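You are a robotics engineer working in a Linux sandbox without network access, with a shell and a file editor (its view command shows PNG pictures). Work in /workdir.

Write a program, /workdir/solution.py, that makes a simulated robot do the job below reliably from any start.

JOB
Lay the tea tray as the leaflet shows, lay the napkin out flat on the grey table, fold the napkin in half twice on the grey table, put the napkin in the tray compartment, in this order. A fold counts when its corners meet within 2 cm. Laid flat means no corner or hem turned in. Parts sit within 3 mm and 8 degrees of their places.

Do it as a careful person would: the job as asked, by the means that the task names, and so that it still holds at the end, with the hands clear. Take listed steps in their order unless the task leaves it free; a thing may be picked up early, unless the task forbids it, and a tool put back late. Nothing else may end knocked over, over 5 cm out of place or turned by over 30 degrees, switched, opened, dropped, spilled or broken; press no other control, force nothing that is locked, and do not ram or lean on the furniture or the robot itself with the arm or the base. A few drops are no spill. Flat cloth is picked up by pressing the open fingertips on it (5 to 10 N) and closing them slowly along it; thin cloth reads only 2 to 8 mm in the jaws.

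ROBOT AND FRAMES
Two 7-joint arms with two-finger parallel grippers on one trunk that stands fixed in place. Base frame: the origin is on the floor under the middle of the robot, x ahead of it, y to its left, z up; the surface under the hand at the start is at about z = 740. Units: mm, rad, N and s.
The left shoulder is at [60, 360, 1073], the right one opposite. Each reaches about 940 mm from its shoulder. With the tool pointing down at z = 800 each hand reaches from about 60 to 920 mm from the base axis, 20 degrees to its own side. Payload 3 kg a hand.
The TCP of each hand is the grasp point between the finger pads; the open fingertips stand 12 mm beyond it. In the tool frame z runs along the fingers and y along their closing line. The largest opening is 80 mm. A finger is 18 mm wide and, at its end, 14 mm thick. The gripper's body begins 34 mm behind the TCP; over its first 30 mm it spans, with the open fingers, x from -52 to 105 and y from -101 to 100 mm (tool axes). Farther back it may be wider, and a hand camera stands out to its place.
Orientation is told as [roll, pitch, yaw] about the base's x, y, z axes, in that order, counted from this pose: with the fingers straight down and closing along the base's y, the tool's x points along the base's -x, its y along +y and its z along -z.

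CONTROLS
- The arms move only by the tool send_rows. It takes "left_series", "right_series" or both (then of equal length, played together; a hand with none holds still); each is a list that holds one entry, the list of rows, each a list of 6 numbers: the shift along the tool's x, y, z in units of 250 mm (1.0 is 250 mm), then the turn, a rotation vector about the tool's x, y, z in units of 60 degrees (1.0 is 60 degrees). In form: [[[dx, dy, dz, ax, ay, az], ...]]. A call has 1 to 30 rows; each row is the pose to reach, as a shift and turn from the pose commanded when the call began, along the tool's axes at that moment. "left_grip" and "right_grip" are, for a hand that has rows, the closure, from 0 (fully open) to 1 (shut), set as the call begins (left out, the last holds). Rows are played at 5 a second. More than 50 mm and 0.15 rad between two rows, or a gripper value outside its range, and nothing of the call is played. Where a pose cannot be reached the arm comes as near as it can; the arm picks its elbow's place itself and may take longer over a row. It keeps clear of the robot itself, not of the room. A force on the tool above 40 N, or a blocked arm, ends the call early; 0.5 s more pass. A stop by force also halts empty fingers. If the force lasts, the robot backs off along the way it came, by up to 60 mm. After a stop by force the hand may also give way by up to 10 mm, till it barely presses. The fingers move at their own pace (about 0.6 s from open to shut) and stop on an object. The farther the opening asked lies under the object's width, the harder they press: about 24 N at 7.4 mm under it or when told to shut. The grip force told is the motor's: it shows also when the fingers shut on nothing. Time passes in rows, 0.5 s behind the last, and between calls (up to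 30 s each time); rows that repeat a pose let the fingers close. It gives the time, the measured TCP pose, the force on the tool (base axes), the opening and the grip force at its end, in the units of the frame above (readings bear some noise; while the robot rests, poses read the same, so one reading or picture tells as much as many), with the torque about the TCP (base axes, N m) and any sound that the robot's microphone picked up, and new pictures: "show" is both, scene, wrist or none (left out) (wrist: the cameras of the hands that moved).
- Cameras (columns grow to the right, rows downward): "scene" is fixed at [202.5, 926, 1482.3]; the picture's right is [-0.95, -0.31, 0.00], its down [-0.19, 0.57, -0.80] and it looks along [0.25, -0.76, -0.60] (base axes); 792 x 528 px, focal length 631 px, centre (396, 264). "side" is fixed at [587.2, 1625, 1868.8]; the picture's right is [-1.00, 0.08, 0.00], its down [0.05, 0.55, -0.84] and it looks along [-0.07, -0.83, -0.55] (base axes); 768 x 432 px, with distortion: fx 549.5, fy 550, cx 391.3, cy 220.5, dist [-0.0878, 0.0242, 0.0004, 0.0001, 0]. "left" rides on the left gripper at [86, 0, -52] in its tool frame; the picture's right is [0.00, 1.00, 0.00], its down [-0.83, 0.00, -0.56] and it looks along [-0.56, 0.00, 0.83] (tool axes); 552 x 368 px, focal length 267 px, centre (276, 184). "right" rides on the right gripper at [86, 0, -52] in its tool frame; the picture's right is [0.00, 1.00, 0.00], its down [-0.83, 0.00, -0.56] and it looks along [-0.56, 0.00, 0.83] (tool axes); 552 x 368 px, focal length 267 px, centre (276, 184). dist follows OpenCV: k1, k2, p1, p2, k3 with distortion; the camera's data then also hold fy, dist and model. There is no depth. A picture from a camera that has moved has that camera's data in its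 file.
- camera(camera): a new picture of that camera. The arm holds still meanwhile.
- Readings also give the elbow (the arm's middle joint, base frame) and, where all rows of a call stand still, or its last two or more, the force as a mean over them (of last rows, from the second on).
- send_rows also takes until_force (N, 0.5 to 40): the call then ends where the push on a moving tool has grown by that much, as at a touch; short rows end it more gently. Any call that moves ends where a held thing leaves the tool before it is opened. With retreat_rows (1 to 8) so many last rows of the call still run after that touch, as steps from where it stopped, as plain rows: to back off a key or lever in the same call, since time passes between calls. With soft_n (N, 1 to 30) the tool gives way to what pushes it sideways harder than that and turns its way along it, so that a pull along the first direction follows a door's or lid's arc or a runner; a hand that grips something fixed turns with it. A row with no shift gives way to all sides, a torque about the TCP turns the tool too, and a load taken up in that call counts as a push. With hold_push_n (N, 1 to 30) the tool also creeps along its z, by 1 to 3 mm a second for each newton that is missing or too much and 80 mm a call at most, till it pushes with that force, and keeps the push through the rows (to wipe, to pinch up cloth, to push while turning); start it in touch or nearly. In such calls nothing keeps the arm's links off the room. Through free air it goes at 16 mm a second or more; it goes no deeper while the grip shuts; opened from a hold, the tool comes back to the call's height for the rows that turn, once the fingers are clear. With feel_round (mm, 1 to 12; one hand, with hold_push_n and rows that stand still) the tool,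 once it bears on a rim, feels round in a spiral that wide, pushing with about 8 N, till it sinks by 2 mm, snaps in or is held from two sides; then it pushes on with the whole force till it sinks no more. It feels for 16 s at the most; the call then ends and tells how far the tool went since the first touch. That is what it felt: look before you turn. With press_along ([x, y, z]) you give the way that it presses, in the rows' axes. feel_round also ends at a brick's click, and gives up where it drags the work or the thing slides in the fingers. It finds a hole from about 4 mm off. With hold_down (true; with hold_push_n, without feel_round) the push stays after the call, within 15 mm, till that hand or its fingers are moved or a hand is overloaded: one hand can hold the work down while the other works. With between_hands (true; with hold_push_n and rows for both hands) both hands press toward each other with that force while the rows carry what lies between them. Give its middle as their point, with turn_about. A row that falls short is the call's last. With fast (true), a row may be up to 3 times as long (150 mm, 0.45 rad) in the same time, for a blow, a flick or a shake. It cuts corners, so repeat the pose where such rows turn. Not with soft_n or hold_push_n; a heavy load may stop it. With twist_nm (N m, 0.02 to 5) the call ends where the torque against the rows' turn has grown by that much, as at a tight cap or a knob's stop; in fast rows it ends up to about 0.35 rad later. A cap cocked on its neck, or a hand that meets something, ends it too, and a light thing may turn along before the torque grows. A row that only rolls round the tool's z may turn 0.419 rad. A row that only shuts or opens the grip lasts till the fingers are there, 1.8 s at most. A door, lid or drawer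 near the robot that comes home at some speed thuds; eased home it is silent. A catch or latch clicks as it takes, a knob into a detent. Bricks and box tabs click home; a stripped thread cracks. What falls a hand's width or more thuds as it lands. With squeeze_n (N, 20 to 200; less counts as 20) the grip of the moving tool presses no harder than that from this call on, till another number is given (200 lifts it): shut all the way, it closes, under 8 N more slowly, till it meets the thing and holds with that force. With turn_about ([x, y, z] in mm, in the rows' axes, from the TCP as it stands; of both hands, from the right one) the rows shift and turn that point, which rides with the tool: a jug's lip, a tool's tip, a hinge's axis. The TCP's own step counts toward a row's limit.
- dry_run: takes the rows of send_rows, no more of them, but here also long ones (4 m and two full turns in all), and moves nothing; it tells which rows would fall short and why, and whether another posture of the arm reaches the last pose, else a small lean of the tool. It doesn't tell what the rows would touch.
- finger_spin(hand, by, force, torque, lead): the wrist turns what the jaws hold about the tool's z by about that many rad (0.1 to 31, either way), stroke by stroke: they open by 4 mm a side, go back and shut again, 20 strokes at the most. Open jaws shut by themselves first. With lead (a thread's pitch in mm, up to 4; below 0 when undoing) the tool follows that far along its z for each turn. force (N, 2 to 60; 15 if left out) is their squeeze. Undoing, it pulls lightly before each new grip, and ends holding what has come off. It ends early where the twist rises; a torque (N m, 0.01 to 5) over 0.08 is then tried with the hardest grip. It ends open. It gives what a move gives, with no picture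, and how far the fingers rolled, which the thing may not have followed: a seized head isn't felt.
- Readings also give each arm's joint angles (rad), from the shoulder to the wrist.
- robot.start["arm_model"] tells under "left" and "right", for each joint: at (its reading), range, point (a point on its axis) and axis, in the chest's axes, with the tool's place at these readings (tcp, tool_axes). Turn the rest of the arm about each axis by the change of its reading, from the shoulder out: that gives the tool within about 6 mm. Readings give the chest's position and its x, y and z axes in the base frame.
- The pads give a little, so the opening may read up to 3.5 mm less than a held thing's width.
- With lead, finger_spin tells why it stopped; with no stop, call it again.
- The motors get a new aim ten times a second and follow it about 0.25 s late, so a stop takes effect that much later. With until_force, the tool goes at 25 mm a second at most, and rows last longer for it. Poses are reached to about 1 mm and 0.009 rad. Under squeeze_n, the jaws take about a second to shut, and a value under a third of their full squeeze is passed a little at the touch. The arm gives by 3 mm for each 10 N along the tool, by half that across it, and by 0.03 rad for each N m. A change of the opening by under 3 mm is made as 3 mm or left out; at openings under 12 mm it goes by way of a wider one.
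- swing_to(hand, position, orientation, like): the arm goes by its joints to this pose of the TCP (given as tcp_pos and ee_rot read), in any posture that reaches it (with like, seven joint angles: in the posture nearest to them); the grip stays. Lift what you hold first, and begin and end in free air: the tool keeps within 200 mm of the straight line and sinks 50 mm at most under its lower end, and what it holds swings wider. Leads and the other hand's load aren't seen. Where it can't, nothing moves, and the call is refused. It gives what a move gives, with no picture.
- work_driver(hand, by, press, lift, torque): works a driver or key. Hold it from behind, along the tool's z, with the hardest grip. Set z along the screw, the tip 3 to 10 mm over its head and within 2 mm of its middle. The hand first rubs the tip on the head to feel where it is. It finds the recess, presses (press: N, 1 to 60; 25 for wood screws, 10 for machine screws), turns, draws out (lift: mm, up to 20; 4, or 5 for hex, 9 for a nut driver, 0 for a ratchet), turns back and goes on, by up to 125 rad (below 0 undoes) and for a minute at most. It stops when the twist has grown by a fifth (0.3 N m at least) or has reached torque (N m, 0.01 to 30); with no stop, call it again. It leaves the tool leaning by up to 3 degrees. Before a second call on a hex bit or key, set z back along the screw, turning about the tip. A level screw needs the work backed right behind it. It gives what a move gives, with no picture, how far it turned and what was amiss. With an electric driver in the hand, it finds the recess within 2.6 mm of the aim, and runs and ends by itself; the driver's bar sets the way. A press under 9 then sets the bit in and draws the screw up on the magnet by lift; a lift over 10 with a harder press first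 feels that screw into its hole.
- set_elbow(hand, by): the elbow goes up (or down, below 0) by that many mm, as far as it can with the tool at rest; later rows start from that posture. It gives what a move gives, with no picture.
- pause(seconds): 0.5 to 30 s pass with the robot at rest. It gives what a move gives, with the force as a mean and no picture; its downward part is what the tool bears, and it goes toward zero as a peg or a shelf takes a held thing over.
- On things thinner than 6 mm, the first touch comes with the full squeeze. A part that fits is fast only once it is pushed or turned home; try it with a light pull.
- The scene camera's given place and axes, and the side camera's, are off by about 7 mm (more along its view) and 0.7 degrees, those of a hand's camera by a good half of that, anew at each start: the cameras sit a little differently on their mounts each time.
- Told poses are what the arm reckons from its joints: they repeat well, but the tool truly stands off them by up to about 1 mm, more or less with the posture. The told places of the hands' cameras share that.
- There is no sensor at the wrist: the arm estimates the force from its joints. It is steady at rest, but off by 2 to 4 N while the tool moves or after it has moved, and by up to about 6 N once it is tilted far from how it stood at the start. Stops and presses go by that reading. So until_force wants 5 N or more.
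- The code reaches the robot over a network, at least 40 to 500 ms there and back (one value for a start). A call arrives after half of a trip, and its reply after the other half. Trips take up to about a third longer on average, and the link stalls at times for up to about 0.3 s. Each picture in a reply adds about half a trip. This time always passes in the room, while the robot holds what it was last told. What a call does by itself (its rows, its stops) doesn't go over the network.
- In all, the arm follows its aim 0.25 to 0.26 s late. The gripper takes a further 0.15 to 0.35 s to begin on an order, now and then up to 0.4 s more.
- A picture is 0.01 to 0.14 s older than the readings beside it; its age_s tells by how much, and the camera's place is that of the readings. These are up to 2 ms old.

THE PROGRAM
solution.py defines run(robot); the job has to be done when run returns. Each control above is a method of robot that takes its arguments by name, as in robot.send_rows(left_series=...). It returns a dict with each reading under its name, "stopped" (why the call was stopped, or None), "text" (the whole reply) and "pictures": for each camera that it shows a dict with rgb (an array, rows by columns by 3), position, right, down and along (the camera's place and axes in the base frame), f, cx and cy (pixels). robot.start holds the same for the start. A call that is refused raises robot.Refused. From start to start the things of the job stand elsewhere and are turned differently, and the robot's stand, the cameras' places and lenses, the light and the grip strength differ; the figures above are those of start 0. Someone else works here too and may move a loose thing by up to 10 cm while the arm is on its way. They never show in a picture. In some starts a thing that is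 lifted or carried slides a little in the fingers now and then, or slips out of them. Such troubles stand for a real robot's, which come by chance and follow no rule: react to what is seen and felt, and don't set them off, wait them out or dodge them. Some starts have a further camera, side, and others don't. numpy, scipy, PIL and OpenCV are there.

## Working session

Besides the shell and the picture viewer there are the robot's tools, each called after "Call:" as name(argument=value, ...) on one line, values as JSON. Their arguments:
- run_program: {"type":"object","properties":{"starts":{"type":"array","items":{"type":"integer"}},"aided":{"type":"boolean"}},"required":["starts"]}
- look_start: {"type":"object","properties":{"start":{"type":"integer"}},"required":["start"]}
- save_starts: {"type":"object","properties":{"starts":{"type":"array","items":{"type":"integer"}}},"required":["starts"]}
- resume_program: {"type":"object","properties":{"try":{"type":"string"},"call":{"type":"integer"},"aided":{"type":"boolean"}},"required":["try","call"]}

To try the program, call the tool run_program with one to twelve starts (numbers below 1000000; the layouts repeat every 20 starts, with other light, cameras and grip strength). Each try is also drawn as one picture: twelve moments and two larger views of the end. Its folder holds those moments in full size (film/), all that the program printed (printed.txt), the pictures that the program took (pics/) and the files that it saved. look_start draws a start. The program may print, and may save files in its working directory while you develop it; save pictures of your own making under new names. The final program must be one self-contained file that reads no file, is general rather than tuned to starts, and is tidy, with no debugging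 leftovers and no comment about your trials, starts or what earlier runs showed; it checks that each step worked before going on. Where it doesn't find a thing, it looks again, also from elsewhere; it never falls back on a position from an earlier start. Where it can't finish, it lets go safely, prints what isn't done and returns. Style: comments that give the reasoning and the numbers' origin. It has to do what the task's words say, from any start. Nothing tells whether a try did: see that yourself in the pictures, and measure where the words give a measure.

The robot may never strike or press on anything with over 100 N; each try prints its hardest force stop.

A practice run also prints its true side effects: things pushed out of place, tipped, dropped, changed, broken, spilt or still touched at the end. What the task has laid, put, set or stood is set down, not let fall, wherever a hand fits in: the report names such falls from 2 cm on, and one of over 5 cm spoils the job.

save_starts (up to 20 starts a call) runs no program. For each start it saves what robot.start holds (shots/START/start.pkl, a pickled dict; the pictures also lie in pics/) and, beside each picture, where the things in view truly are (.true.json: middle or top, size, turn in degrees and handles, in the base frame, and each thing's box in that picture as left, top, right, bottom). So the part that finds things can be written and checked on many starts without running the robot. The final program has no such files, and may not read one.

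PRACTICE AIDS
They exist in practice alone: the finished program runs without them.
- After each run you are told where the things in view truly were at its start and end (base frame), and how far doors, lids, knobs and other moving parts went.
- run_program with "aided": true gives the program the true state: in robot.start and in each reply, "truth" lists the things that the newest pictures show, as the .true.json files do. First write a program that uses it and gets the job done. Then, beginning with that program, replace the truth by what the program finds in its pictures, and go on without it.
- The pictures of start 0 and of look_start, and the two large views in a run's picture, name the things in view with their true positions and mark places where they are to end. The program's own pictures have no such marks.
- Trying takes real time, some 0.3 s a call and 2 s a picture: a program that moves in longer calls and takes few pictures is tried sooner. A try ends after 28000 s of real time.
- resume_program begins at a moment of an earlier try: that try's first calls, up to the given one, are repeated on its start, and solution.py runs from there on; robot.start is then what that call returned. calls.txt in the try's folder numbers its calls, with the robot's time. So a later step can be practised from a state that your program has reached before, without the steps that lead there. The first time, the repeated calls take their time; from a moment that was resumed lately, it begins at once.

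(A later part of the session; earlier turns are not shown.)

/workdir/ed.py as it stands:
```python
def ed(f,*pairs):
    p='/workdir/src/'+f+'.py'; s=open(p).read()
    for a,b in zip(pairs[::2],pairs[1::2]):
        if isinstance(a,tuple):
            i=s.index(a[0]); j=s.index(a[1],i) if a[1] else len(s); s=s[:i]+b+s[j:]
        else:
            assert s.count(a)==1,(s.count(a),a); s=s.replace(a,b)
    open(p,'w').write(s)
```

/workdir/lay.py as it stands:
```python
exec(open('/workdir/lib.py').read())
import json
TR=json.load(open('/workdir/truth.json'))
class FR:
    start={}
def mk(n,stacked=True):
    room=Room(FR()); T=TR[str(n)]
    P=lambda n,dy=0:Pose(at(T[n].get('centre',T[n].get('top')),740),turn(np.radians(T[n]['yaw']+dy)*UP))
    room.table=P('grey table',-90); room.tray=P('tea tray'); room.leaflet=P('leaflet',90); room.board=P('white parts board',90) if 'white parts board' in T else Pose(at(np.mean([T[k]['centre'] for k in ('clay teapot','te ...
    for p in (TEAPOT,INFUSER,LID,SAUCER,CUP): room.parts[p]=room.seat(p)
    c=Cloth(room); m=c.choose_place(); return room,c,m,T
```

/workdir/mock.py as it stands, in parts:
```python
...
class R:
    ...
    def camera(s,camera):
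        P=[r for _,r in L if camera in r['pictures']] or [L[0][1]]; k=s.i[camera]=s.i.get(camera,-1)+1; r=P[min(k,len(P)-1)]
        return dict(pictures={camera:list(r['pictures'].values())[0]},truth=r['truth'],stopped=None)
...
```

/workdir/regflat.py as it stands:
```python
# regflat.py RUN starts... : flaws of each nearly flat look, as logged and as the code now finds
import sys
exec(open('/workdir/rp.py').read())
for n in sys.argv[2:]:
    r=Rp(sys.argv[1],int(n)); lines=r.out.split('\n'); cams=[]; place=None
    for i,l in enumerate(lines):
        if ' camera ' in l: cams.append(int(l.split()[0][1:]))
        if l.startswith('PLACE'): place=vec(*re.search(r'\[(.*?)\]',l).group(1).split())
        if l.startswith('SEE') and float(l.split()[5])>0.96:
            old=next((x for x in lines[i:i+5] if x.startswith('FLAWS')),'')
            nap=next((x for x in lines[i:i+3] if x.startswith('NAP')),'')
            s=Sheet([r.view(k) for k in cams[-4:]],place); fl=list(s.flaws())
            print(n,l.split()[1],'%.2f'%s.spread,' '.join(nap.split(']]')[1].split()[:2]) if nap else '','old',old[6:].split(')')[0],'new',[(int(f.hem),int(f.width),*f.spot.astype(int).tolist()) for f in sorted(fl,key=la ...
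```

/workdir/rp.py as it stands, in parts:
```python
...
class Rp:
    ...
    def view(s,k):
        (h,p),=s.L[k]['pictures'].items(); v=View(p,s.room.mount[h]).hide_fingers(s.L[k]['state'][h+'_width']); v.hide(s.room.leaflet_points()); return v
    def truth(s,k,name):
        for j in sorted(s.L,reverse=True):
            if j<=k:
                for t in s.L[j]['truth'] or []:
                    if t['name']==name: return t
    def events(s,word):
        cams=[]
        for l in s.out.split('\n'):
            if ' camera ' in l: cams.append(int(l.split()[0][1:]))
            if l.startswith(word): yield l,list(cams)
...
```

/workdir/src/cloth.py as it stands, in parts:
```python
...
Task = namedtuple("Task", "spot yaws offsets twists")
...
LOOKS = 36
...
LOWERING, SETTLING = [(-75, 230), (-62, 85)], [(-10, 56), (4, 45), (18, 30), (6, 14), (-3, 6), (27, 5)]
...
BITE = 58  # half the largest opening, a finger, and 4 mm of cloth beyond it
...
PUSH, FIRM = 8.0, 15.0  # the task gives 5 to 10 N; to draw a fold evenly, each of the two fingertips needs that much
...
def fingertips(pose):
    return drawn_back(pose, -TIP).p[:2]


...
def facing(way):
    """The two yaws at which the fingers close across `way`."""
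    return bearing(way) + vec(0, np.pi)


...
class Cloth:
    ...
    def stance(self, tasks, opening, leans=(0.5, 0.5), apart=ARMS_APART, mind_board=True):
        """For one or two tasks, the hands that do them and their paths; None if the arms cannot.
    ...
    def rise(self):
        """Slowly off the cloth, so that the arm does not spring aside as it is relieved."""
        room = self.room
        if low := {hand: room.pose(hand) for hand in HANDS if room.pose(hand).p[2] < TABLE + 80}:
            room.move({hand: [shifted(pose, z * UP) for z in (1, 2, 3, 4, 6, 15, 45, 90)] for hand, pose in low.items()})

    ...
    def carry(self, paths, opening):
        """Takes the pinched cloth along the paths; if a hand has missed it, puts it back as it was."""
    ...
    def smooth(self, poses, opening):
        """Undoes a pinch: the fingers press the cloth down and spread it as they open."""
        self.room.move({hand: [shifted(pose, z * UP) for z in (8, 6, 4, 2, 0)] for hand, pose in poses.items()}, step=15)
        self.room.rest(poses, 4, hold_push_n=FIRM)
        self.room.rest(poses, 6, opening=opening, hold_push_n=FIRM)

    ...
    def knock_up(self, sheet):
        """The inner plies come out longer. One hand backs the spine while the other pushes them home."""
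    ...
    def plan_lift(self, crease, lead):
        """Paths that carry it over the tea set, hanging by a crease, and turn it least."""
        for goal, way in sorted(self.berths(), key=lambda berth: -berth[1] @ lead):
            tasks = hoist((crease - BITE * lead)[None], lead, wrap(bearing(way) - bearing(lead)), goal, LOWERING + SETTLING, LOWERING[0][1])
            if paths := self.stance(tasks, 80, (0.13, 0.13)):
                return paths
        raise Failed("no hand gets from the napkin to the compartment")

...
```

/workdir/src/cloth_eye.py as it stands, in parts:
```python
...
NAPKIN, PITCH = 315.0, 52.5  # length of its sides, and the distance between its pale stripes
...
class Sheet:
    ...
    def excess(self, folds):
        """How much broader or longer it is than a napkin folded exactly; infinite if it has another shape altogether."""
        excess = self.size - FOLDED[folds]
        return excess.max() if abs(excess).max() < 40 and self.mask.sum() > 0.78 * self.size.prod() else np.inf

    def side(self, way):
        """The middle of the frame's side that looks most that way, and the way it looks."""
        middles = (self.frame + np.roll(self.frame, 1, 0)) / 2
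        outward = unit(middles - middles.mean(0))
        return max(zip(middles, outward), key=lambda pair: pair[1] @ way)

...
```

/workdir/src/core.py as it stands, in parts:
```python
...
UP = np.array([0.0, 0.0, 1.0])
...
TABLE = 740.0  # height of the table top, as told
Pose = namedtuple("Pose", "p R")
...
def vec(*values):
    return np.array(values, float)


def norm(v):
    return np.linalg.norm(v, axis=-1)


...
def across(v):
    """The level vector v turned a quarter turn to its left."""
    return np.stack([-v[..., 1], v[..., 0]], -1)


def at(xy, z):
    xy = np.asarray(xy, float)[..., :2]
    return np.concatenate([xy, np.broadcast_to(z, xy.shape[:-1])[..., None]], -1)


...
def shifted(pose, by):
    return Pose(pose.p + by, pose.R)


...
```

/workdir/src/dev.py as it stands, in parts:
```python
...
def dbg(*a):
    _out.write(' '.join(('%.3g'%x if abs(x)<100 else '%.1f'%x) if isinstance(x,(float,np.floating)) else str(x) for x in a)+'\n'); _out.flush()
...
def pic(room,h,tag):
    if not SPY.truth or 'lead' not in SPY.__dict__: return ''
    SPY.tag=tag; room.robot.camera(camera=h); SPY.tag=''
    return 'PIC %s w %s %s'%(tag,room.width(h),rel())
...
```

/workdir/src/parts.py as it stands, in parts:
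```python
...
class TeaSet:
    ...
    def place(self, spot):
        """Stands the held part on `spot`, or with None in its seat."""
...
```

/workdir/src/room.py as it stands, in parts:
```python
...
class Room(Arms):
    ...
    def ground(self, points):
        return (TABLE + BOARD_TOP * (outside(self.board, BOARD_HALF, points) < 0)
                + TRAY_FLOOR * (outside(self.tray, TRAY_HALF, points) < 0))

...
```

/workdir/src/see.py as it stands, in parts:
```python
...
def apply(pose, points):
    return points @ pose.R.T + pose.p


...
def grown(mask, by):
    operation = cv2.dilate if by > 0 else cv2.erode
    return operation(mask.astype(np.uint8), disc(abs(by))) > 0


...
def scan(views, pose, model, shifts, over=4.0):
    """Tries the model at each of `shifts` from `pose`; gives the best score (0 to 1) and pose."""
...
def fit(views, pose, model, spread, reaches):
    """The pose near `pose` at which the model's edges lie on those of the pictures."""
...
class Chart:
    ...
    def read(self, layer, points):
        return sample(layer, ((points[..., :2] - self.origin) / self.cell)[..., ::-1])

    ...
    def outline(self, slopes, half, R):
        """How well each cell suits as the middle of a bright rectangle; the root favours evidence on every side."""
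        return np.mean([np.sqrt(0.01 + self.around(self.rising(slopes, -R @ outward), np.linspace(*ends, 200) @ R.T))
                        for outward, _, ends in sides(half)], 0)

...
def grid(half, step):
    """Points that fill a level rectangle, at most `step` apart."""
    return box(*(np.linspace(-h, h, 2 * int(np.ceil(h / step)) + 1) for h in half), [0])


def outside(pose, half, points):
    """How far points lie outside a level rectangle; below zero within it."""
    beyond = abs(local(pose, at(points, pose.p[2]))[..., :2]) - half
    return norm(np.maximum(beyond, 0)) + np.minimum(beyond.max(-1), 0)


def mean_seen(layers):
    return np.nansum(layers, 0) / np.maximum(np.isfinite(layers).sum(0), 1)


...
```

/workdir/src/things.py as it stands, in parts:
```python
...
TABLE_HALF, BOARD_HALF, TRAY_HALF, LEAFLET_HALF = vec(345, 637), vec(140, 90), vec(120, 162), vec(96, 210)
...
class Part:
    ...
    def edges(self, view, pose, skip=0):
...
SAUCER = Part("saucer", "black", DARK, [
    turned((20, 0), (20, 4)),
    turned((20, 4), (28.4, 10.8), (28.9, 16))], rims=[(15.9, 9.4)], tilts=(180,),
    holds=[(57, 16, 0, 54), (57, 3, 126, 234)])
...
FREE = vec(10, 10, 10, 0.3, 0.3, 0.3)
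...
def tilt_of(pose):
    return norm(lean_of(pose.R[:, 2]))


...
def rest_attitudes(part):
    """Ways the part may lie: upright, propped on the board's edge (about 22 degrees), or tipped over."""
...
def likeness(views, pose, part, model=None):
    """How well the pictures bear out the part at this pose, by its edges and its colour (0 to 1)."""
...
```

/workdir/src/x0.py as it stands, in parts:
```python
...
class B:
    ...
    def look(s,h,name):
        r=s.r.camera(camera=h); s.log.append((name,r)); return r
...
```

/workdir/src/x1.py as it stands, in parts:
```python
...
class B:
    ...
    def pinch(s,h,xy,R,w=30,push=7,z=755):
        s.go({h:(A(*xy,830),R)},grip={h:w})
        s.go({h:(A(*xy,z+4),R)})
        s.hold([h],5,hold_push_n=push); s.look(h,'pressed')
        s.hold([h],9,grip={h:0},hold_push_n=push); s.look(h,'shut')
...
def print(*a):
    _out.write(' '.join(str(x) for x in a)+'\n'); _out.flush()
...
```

```bash
cd /workdir && python3 - <<'E'
from ed import ed
ed('cloth',
"""        for x in (min(self.place[0] - 180, front + 70), min(self.place[0] + 50, 560)):
            tilt = np.arctan2(self.place[0] + 45 - x, 370)  # aimed beyond the middle, which puts the fingers beyond the far hem
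""","""        for x in (min(self.place[0] - 180, front + 70), min(self.place[0] + 50, 560)):
            tilt = np.arctan2(self.place[0] + 95 - x, 370)  # the fingers hide what is 110 mm beyond the aim, which spares the far hem
""",
"LOOKS = 36\n","PATIENCE = 1700.0  # s on the robot's clock; laying the tray and spreading the napkin take about half of that\n",
"        for left in reversed(range(LOOKS)):\n","        while True:\n",
"            if not left:\n","            if self.room.reading[\"clock\"] > PATIENCE:\n",
"""        self.rise()
        self.knock_up(self.look())
""","""        for remedy, fill in ((self.knock_up, 1), (self.draw_out, EVEN)):
            self.rise()
            sheet = self.look()
            dbg("FILL", sheet.fill, sheet.size)
            if sheet.excess(2) < np.inf and sheet.fill < fill:
                remedy(sheet)
""",
"""        if sheet.excess(2) == np.inf:
            return
""","",
"""    def berths(self):
""","""    def draw_out(self, sheet):
        \"\"\"Tows it a little way by its spine: trailing on the table, a bottom ply that has fallen short is drawn out.\"\"\"
        crease, lead = sheet.side(self.spine)
        offsets = vec((0, 0), (0, 25), (20, 25), *(SETTLING + vec(45, 0))) @ vec(at(lead, 0), UP)
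        if paths := self.stance([Task(crease - BITE * lead, facing(across(lead)), offsets, np.zeros(len(offsets)))], 80, (0.13, 0.13)):
            dbg("DRAW", list(paths))
            self.haul(paths)

    def haul(self, paths):
        \"\"\"Pinches all the plies, takes them along the paths, and spreads the pinch again.\"\"\"
        self.pinch(paths, 80, FIRM)
        self.carry(paths, 80)
        dbg([setattr(SPY, 'lead', (path[-1].R @ path[0].R.T)[:2, :2] @ SPY.lead) or pic(self.room, hand, 'xdown') for hand, path in paths.items()][0])
        self.smooth({hand: shifted(path[-1], -SETTLING[-1][1] * UP) for hand, path in paths.items()}, 80)

    def berths(self):
""",
"""        paths = tow[1] if tow else self.plan_lift(*sheet.side(-across(self.spine)))
        [(hand, path)] = paths.items()
        dbg("STOW", bool(tow), hand, fingertips(path[0]), fingertips(path[-1]))
        self.pinch(paths, 80, FIRM)
        self.carry(paths, 80)
        dbg(setattr(SPY, 'lead', (path[-1].R @ path[0].R.T)[:2, :2] @ SPY.lead), pic(self.room, hand, 'xdown'))
        self.smooth({hand: shifted(path[-1], -SETTLING[-1][1] * UP)}, 80)
        dbg(pic(self.room, hand, 'xopen'))
""","""        dbg("STOW", bool(tow))
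        self.haul(tow[1] if tow else self.plan_lift(*sheet.side(-across(self.spine))))
""",
"SQUEEZED = 138 ","EVEN = 0.968  # with its corners 2 cm apart, the folded napkin fills this share of the rectangle round it\nSQUEEZED = 138 ",
"""            if folds and sheet.excess(folds) > 20:
                self.doubts[folds] = f"the corners of fold {folds} are over 2 cm apart"
""","""            if folds and (sheet.excess(folds) > 20 or (folds == 2 and sheet.fill < EVEN - 0.02)):
                self.doubts[folds] = f"the corners of fold {folds} seem over 2 cm apart"
""")
ed('cloth_eye',
"""        mask = grown(grown(mean_seen(np.where(np.isnan(yellow), np.nan, np.greater(yellow, 0.5))) > 0.9, 7), -7)
""","""        self.votes = mean_seen(np.where(np.isnan(yellow), np.nan, np.greater(yellow, 0.5)))
        mask = grown(grown(self.votes > 0.9, 7), -7)
""",
"""np.sort(frame[1])
""","""np.sort(frame[1])
        self.fill = self.mask.sum() / self.size.prod()
""",
"self.mask.sum() > 0.78 * self.size.prod()","self.fill > 0.78",
"""            widths = (NAPKIN""","""            # A hem that only stands up is not turned in: seen from across the napkin, it shows beyond the outline.
            beyond = np.take_along_axis(self.chart.read(self.votes, strip), edges[:, None] - np.arange(6, 14), 1)
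            hems -= (beyond > 0.2).sum(1)
            widths = (NAPKIN""")
ed('parts',"""                        yield taking + leaving - 20 * balks, (hand, grasp, width, spot)
""","""                        if spot is not None or not balks:  # else the left hand is to bring it nearer
                            yield taking + leaving - 20 * balks, (hand, grasp, width, spot)
""")
E
cat > /tmp/m3.py <<'E'
exec(open('/workdir/rp.py').read())
r=Rp('156',116); room=r.room; print(r.truth(186,'cup saucer'), outside(room.board,BOARD_HALF,vec(339,409)))
for l,c in list(r.events('INSPECT left saucer'))[:1]:
    V=[r.view(k) for k in c[-2:]]
    G=[]
    for R in rest_attitudes(SAUCER):
        spot=vec(335,410); scale=np.mean([view.focal / norm(view.camera.p - at(spot, TABLE)) for view in V])
        pose = Pose(at(spot - (R @ SAUCER.middle)[:2], room.ground(spot) - (SAUCER.points @ R[2]).min()), R)
        G.append(scan(V, pose, SAUCER.edges, grid((20, 20), 4), over=2 + 4 * scale))
    for sc,g in G[:10]:
        p=fit(V,g,SAUCER.edges,FREE,(3 + 4 * scale, 2 + 2 * scale, 3, 2)); pts=apply(p,SAUCER.points)
        print('%.2f t%d ->'%(sc,np.degrees(tilt_of(g))),'%.2f'%likeness(V,p,SAUCER),apply(p,SAUCER.middle),int(np.degrees(tilt_of(p))),'gap %.1f'%np.min(pts[:,2]-room.ground(pts)))
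    print(len(G),np.sort([g[0] for g in G])[-7:])
E
(timeout 70 python3 /tmp/m3.py; timeout 45 python3 regflat.py 156 119 114) > /tmp/o1 2>&1 & (timeout 55 python3 -u regflat.py 156 118 105) > /tmp/o2 2>&1; wait; cat /tmp/o1 /tmp/o2 | cut -c1-330; cat /tmp/f11.py
```

```text
{'name': 'cup saucer', 'centre': [339.0, 409.0, 753.0], 'size': [57.0, 57.0, 16.0], 'yaw': -19.0, 'tilt': 16, 'foot_top_z': [736.0, 770.0]} 11.929926818722834
0.64 t0 -> 0.75 [339.38 410.25 752.59] 15 gap -0.9
0.61 t21 -> 0.79 [339.22 410.5  752.25] 11 gap -3.2
0.61 t21 -> 0.75 [339.36 410.27 752.58] 15 gap -1.0
0.62 t21 -> 0.77 [339.41 410.22 752.69] 15 gap -0.5
0.62 t21 -> 0.51 [339.02 410.89 756.98] 16 gap -1.5
0.68 t21 -> 0.76 [339.42 410.22 752.92] 16 gap -0.8
0.71 t22 -> 0.76 [339.42 410.21 752.78] 16 gap -0.5
0.66 t21 -> 0.80 [339.27 410.57 752.32] 11 gap -3.4
0.59 t22 -> 0.79 [339.2  410.55 752.18] 11 gap -3.3
0.59 t180 -> 0.74 [335.94 405.4  754.73] 165 gap -1.0
10 [0.61 0.62 0.62 0.64 0.66 0.68 0.71]
119 7 1.01 0.94 757.0 old [(29, 0, 662, 5 new [(26, 0, 662, 3)] 35 [1.0, 1.0, 1.0, 0.0]
119 8 1.01 0.95 754.0 old [(32, 0, 665, 3 new [(27, 0, 664, 1)] 45 [1.0, 1.0, 1.0, 0.0]
119 9 1.01 0.95 754.0 old [(1, 156, 667, 120 new [(2, 157, 670, 121)] 116 [1.0, 1.0, 1.0, 0.9]
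119 10 0.98 0.93 756.0 old [(33, 0, 655, -37 new [(8, 84, 680, 186)] 99 [0.8, 1.0, 1.0, 0.0]
119 11 0.99 0.95 755.0 old [(-7, 92, 676, 80 new [(-7, 92, 670, 80)] 122 [0.0, 1.0, 1.0, 0.9]
119 12 0.98 0.94 754.0 old [(-1, 100, 677, 79 new [(-1, 97, 671, 78)] 135 [0.0, 1.0, 1.0, 0.7]
119 13 0.98 0.95 754.0 old [(34, 32, 679, 160 new [(-8, 66, 676, 228)] 116 [1.0, 1.0, 1.0, 0.0]
114 7 1.02 0.95 753.0 old [(12, 11, 659, 314 new [(0, 11, 630, 13)] 13 [0.8, 1.0, 1.0, 1.0]
114 8 1.05 0.98 748.0 old [] 0 new [] 0 [1.0, 1.0, 1.0, 1.0]
114 9 1.06 0.98 748.0 old [] 0 new [] 0 [1.0, 1.0, 1.0, 0.9]
118 6 1.04 0.97 755.0 old [(14, 0, 692, 248 new [] 0 [0.0, 1.0, 1.0, 1.0]
118 7 1.04 0.97 755.0 old [(14, 0, 696, 227 new [(10, 0, 690, 52)] 16 [0.0, 1.0, 1.0, 1.0]
118 8 1.04 0.97 755.0 old [(15, 0, 690, 227 new [(8, 0, 695, 228)] 16 [0.0, 1.0, 1.0, 1.0]
118 9 1.01 0.95 753.0 old [(-6, 93, 675, 147 new [(-7, 92, 675, 148)] 85 [1.0, 1.0, 1.0, 1.0]
118 10 1.02 0.96 754.0 old [(19, 13, 687, 61 new [(16, 115, 676, 146)] 104 [0.6, 1.0, 1.0, 1.0]
118 11 1.01 0.94 755.0 old [(20, 14, 694, 48 new [(11, 123, 680, 145)] 105 [0.6, 1.0, 1.0, 1.0]
118 12 1.02 0.96 755.0 old [(20, 124, 689, 141 new [(20, 124, 689, 141)] 109 [0.6, 1.0, 1.0, 1.0]
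118 13 1.01 0.96 755.0 old [(35, 141, 686, 140 new [(35, 140, 687, 140)] 109 [1.0, 1.0, 1.0, 1.0]
118 14 1.03 0.98 755.0 old [(35, 144, 691, 136 new [(34, 144, 692, 136)] 109 [1.0, 1.0, 1.0, 1.0]
118 15 1.01 0.96 755.0 old [(34, 30, 690, 48 new [(34, 31, 689, 50)] 24 [0.0, 1.0, 1.0, 1.0]
118 16 1.01 0.96 755.0 old [(-9, 49, 707, 30 new [(-9, 49, 707, 30)] 52 [0.0, 1.0, 1.0, 0.6]
118 17 1.01 0.96 755.0 old [(-9, 49, 704, 29 new [(38, 30, 691, 46)] 27 [0.1, 1.0, 1.0, 1.0]
118 18 0.98 0.93 759.0 old [(35, 60, 710, 24 new [(-12, 61, 716, 27)] 71 [0.0, 1.0, 1.0, 0.6]
118 19 0.99 0.93 759.0 old [(-13, 60, 712, 25 new [(35, 60, 713, 25)] 71 [0.6, 1.0, 1.0, 0.6]
118 20 1.01 0.96 751.0 old [(-4, 44, 692, 50 new [(-1, 43, 424, 10)] 27 [0.8, 1.0, 1.0, 1.0]
118 21 0.99 0.96 755.0 old [(-2, 56, 438, 2 new [(35, 51, 717, 24)] 57 [0.7, 1.0, 1.0, 1.0]
118 26 0.99 0.94 750.0 old [(37, 26, 690, 51 new [(37, 26, 690, 50)] 23 [1.0, 1.0, 1.0, 1.0]
118 27 0.99 0.94 750.0 old [(36, 26, 691, 52 new [(36, 25, 692, 48)] 22 [1.0, 1.0, 1.0, 0.8]
118 28 0.99 0.93 754.0 old [(36, 35, 692, 50 new [(36, 35, 692, 50)] 21 [1.0, 1.0, 1.0, 1.0]
105 6 0.96 0.9 758.0 old [(27, 29, 360, 200 new [(0, 30, 647, 185)] 86 [1.0, -0.0, 1.0, 1.0]
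105 7 1.02 0.95 751.0 old [] 0 new [(8, -2, 642, 112)] 2 [1.0, 1.0, 1.0, 1.0]
105 8 1.03 0.95 751.0 old [(8, 3, 643, 116 new [(8, 2, 644, 110)] 2 [1.0, 1.0, 1.0, 1.0]
105 9 1.03 0.95 751.0 old [(8, 2, 643, 112 new [(9, 4, 642, 109)] 3 [1.0, 1.0, 1.0, 1.0]
105 10 1.04 0.96 751.0 old [(8, 1, 643, 112 new [(9, 3, 642, 114)] 4 [1.0, 1.0, 1.0, 1.0]
105 11 1.02 0.95 751.0 old [(13, 4, 642, 113 new [(13, 4, 642, 109)] 4 [1.0, 1.0, 1.0, 1.0]
105 12 1.04 0.98 750.0 old [] 0 new [] 0 [1.0, 1.0, 1.0, 1.0]
exec(open('/workdir/feas.py').read().split('def one')[0])
import time
class Stop(Exception): pass
def one(L):
    room,c,m,T=mk(L)
    if m<20: c.push_board=lambda g: setattr(room,'board',Pose(g,room.board.R)); c.make_room()
    def stop(p,*a): c.p=p; raise Stop
    c.approach=stop; t=time.time(); c.spine=vec(-1,0); globals()['SPY']=S.__new__(S)
    def att(f,p,o): [q]=p.values(); R=(q[-1].R@q[0].R.T)[:2,:2]; c.look=lambda:S((s.tips-s.middle)@R.T+s.middle)
    c.attempt=att
    s=S(vec(max(c.place[0]-20,440)-20,c.place[1]-np.clip(c.place[1],-50,50))+DIAGONALS*82)
    im=np.full((260,360,3),255,np.uint8); U=lambda p:np.round(np.stack([(400-p[...,1])*.33,(950-p[...,0])*.33],-1)).astype(np.int32)
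    for u in U(room.obstacles('napkin')): cv2.circle(im,tuple(u),0,(90,90,90),-1)
    cv2.polylines(im,[U(s.tips)],True,(0,200,255)); y=U(room.table.p-[345,0,0])[1]; cv2.line(im,(0,y),(360,y),(200,200,200))
    try: c.stow(s)
    except Stop:
        [(h,p)]=c.p.items(); cv2.polylines(im,[U(vec(*(q.p for q in p)))],False,(0,0,255) if len(p)>20 else (255,0,0))
        r='%d%s%.1f n%d %s %.0fs'%(L,h[0],norm(yaw_and_lean(h,p[0])[1]),100*max(norm(yaw_and_lean(h,q)[1]) for q in p),'tow' if len(p)>20 else 'LIFT',time.time()-t)
    except Failed: r='%dFAIL'%L
    cv2.putText(im,r,(2,12),0,.45,(0,0,0)); return r,im
with Pool(2) as P: R=P.map(one,range(20))
print(*[r for r,_ in R],sep='; '); cv2.imwrite('/workdir/v/a.jpg',np.vstack([np.hstack([im for _,im in R[k:k+5]]) for k in range(0,20,5)]))
```

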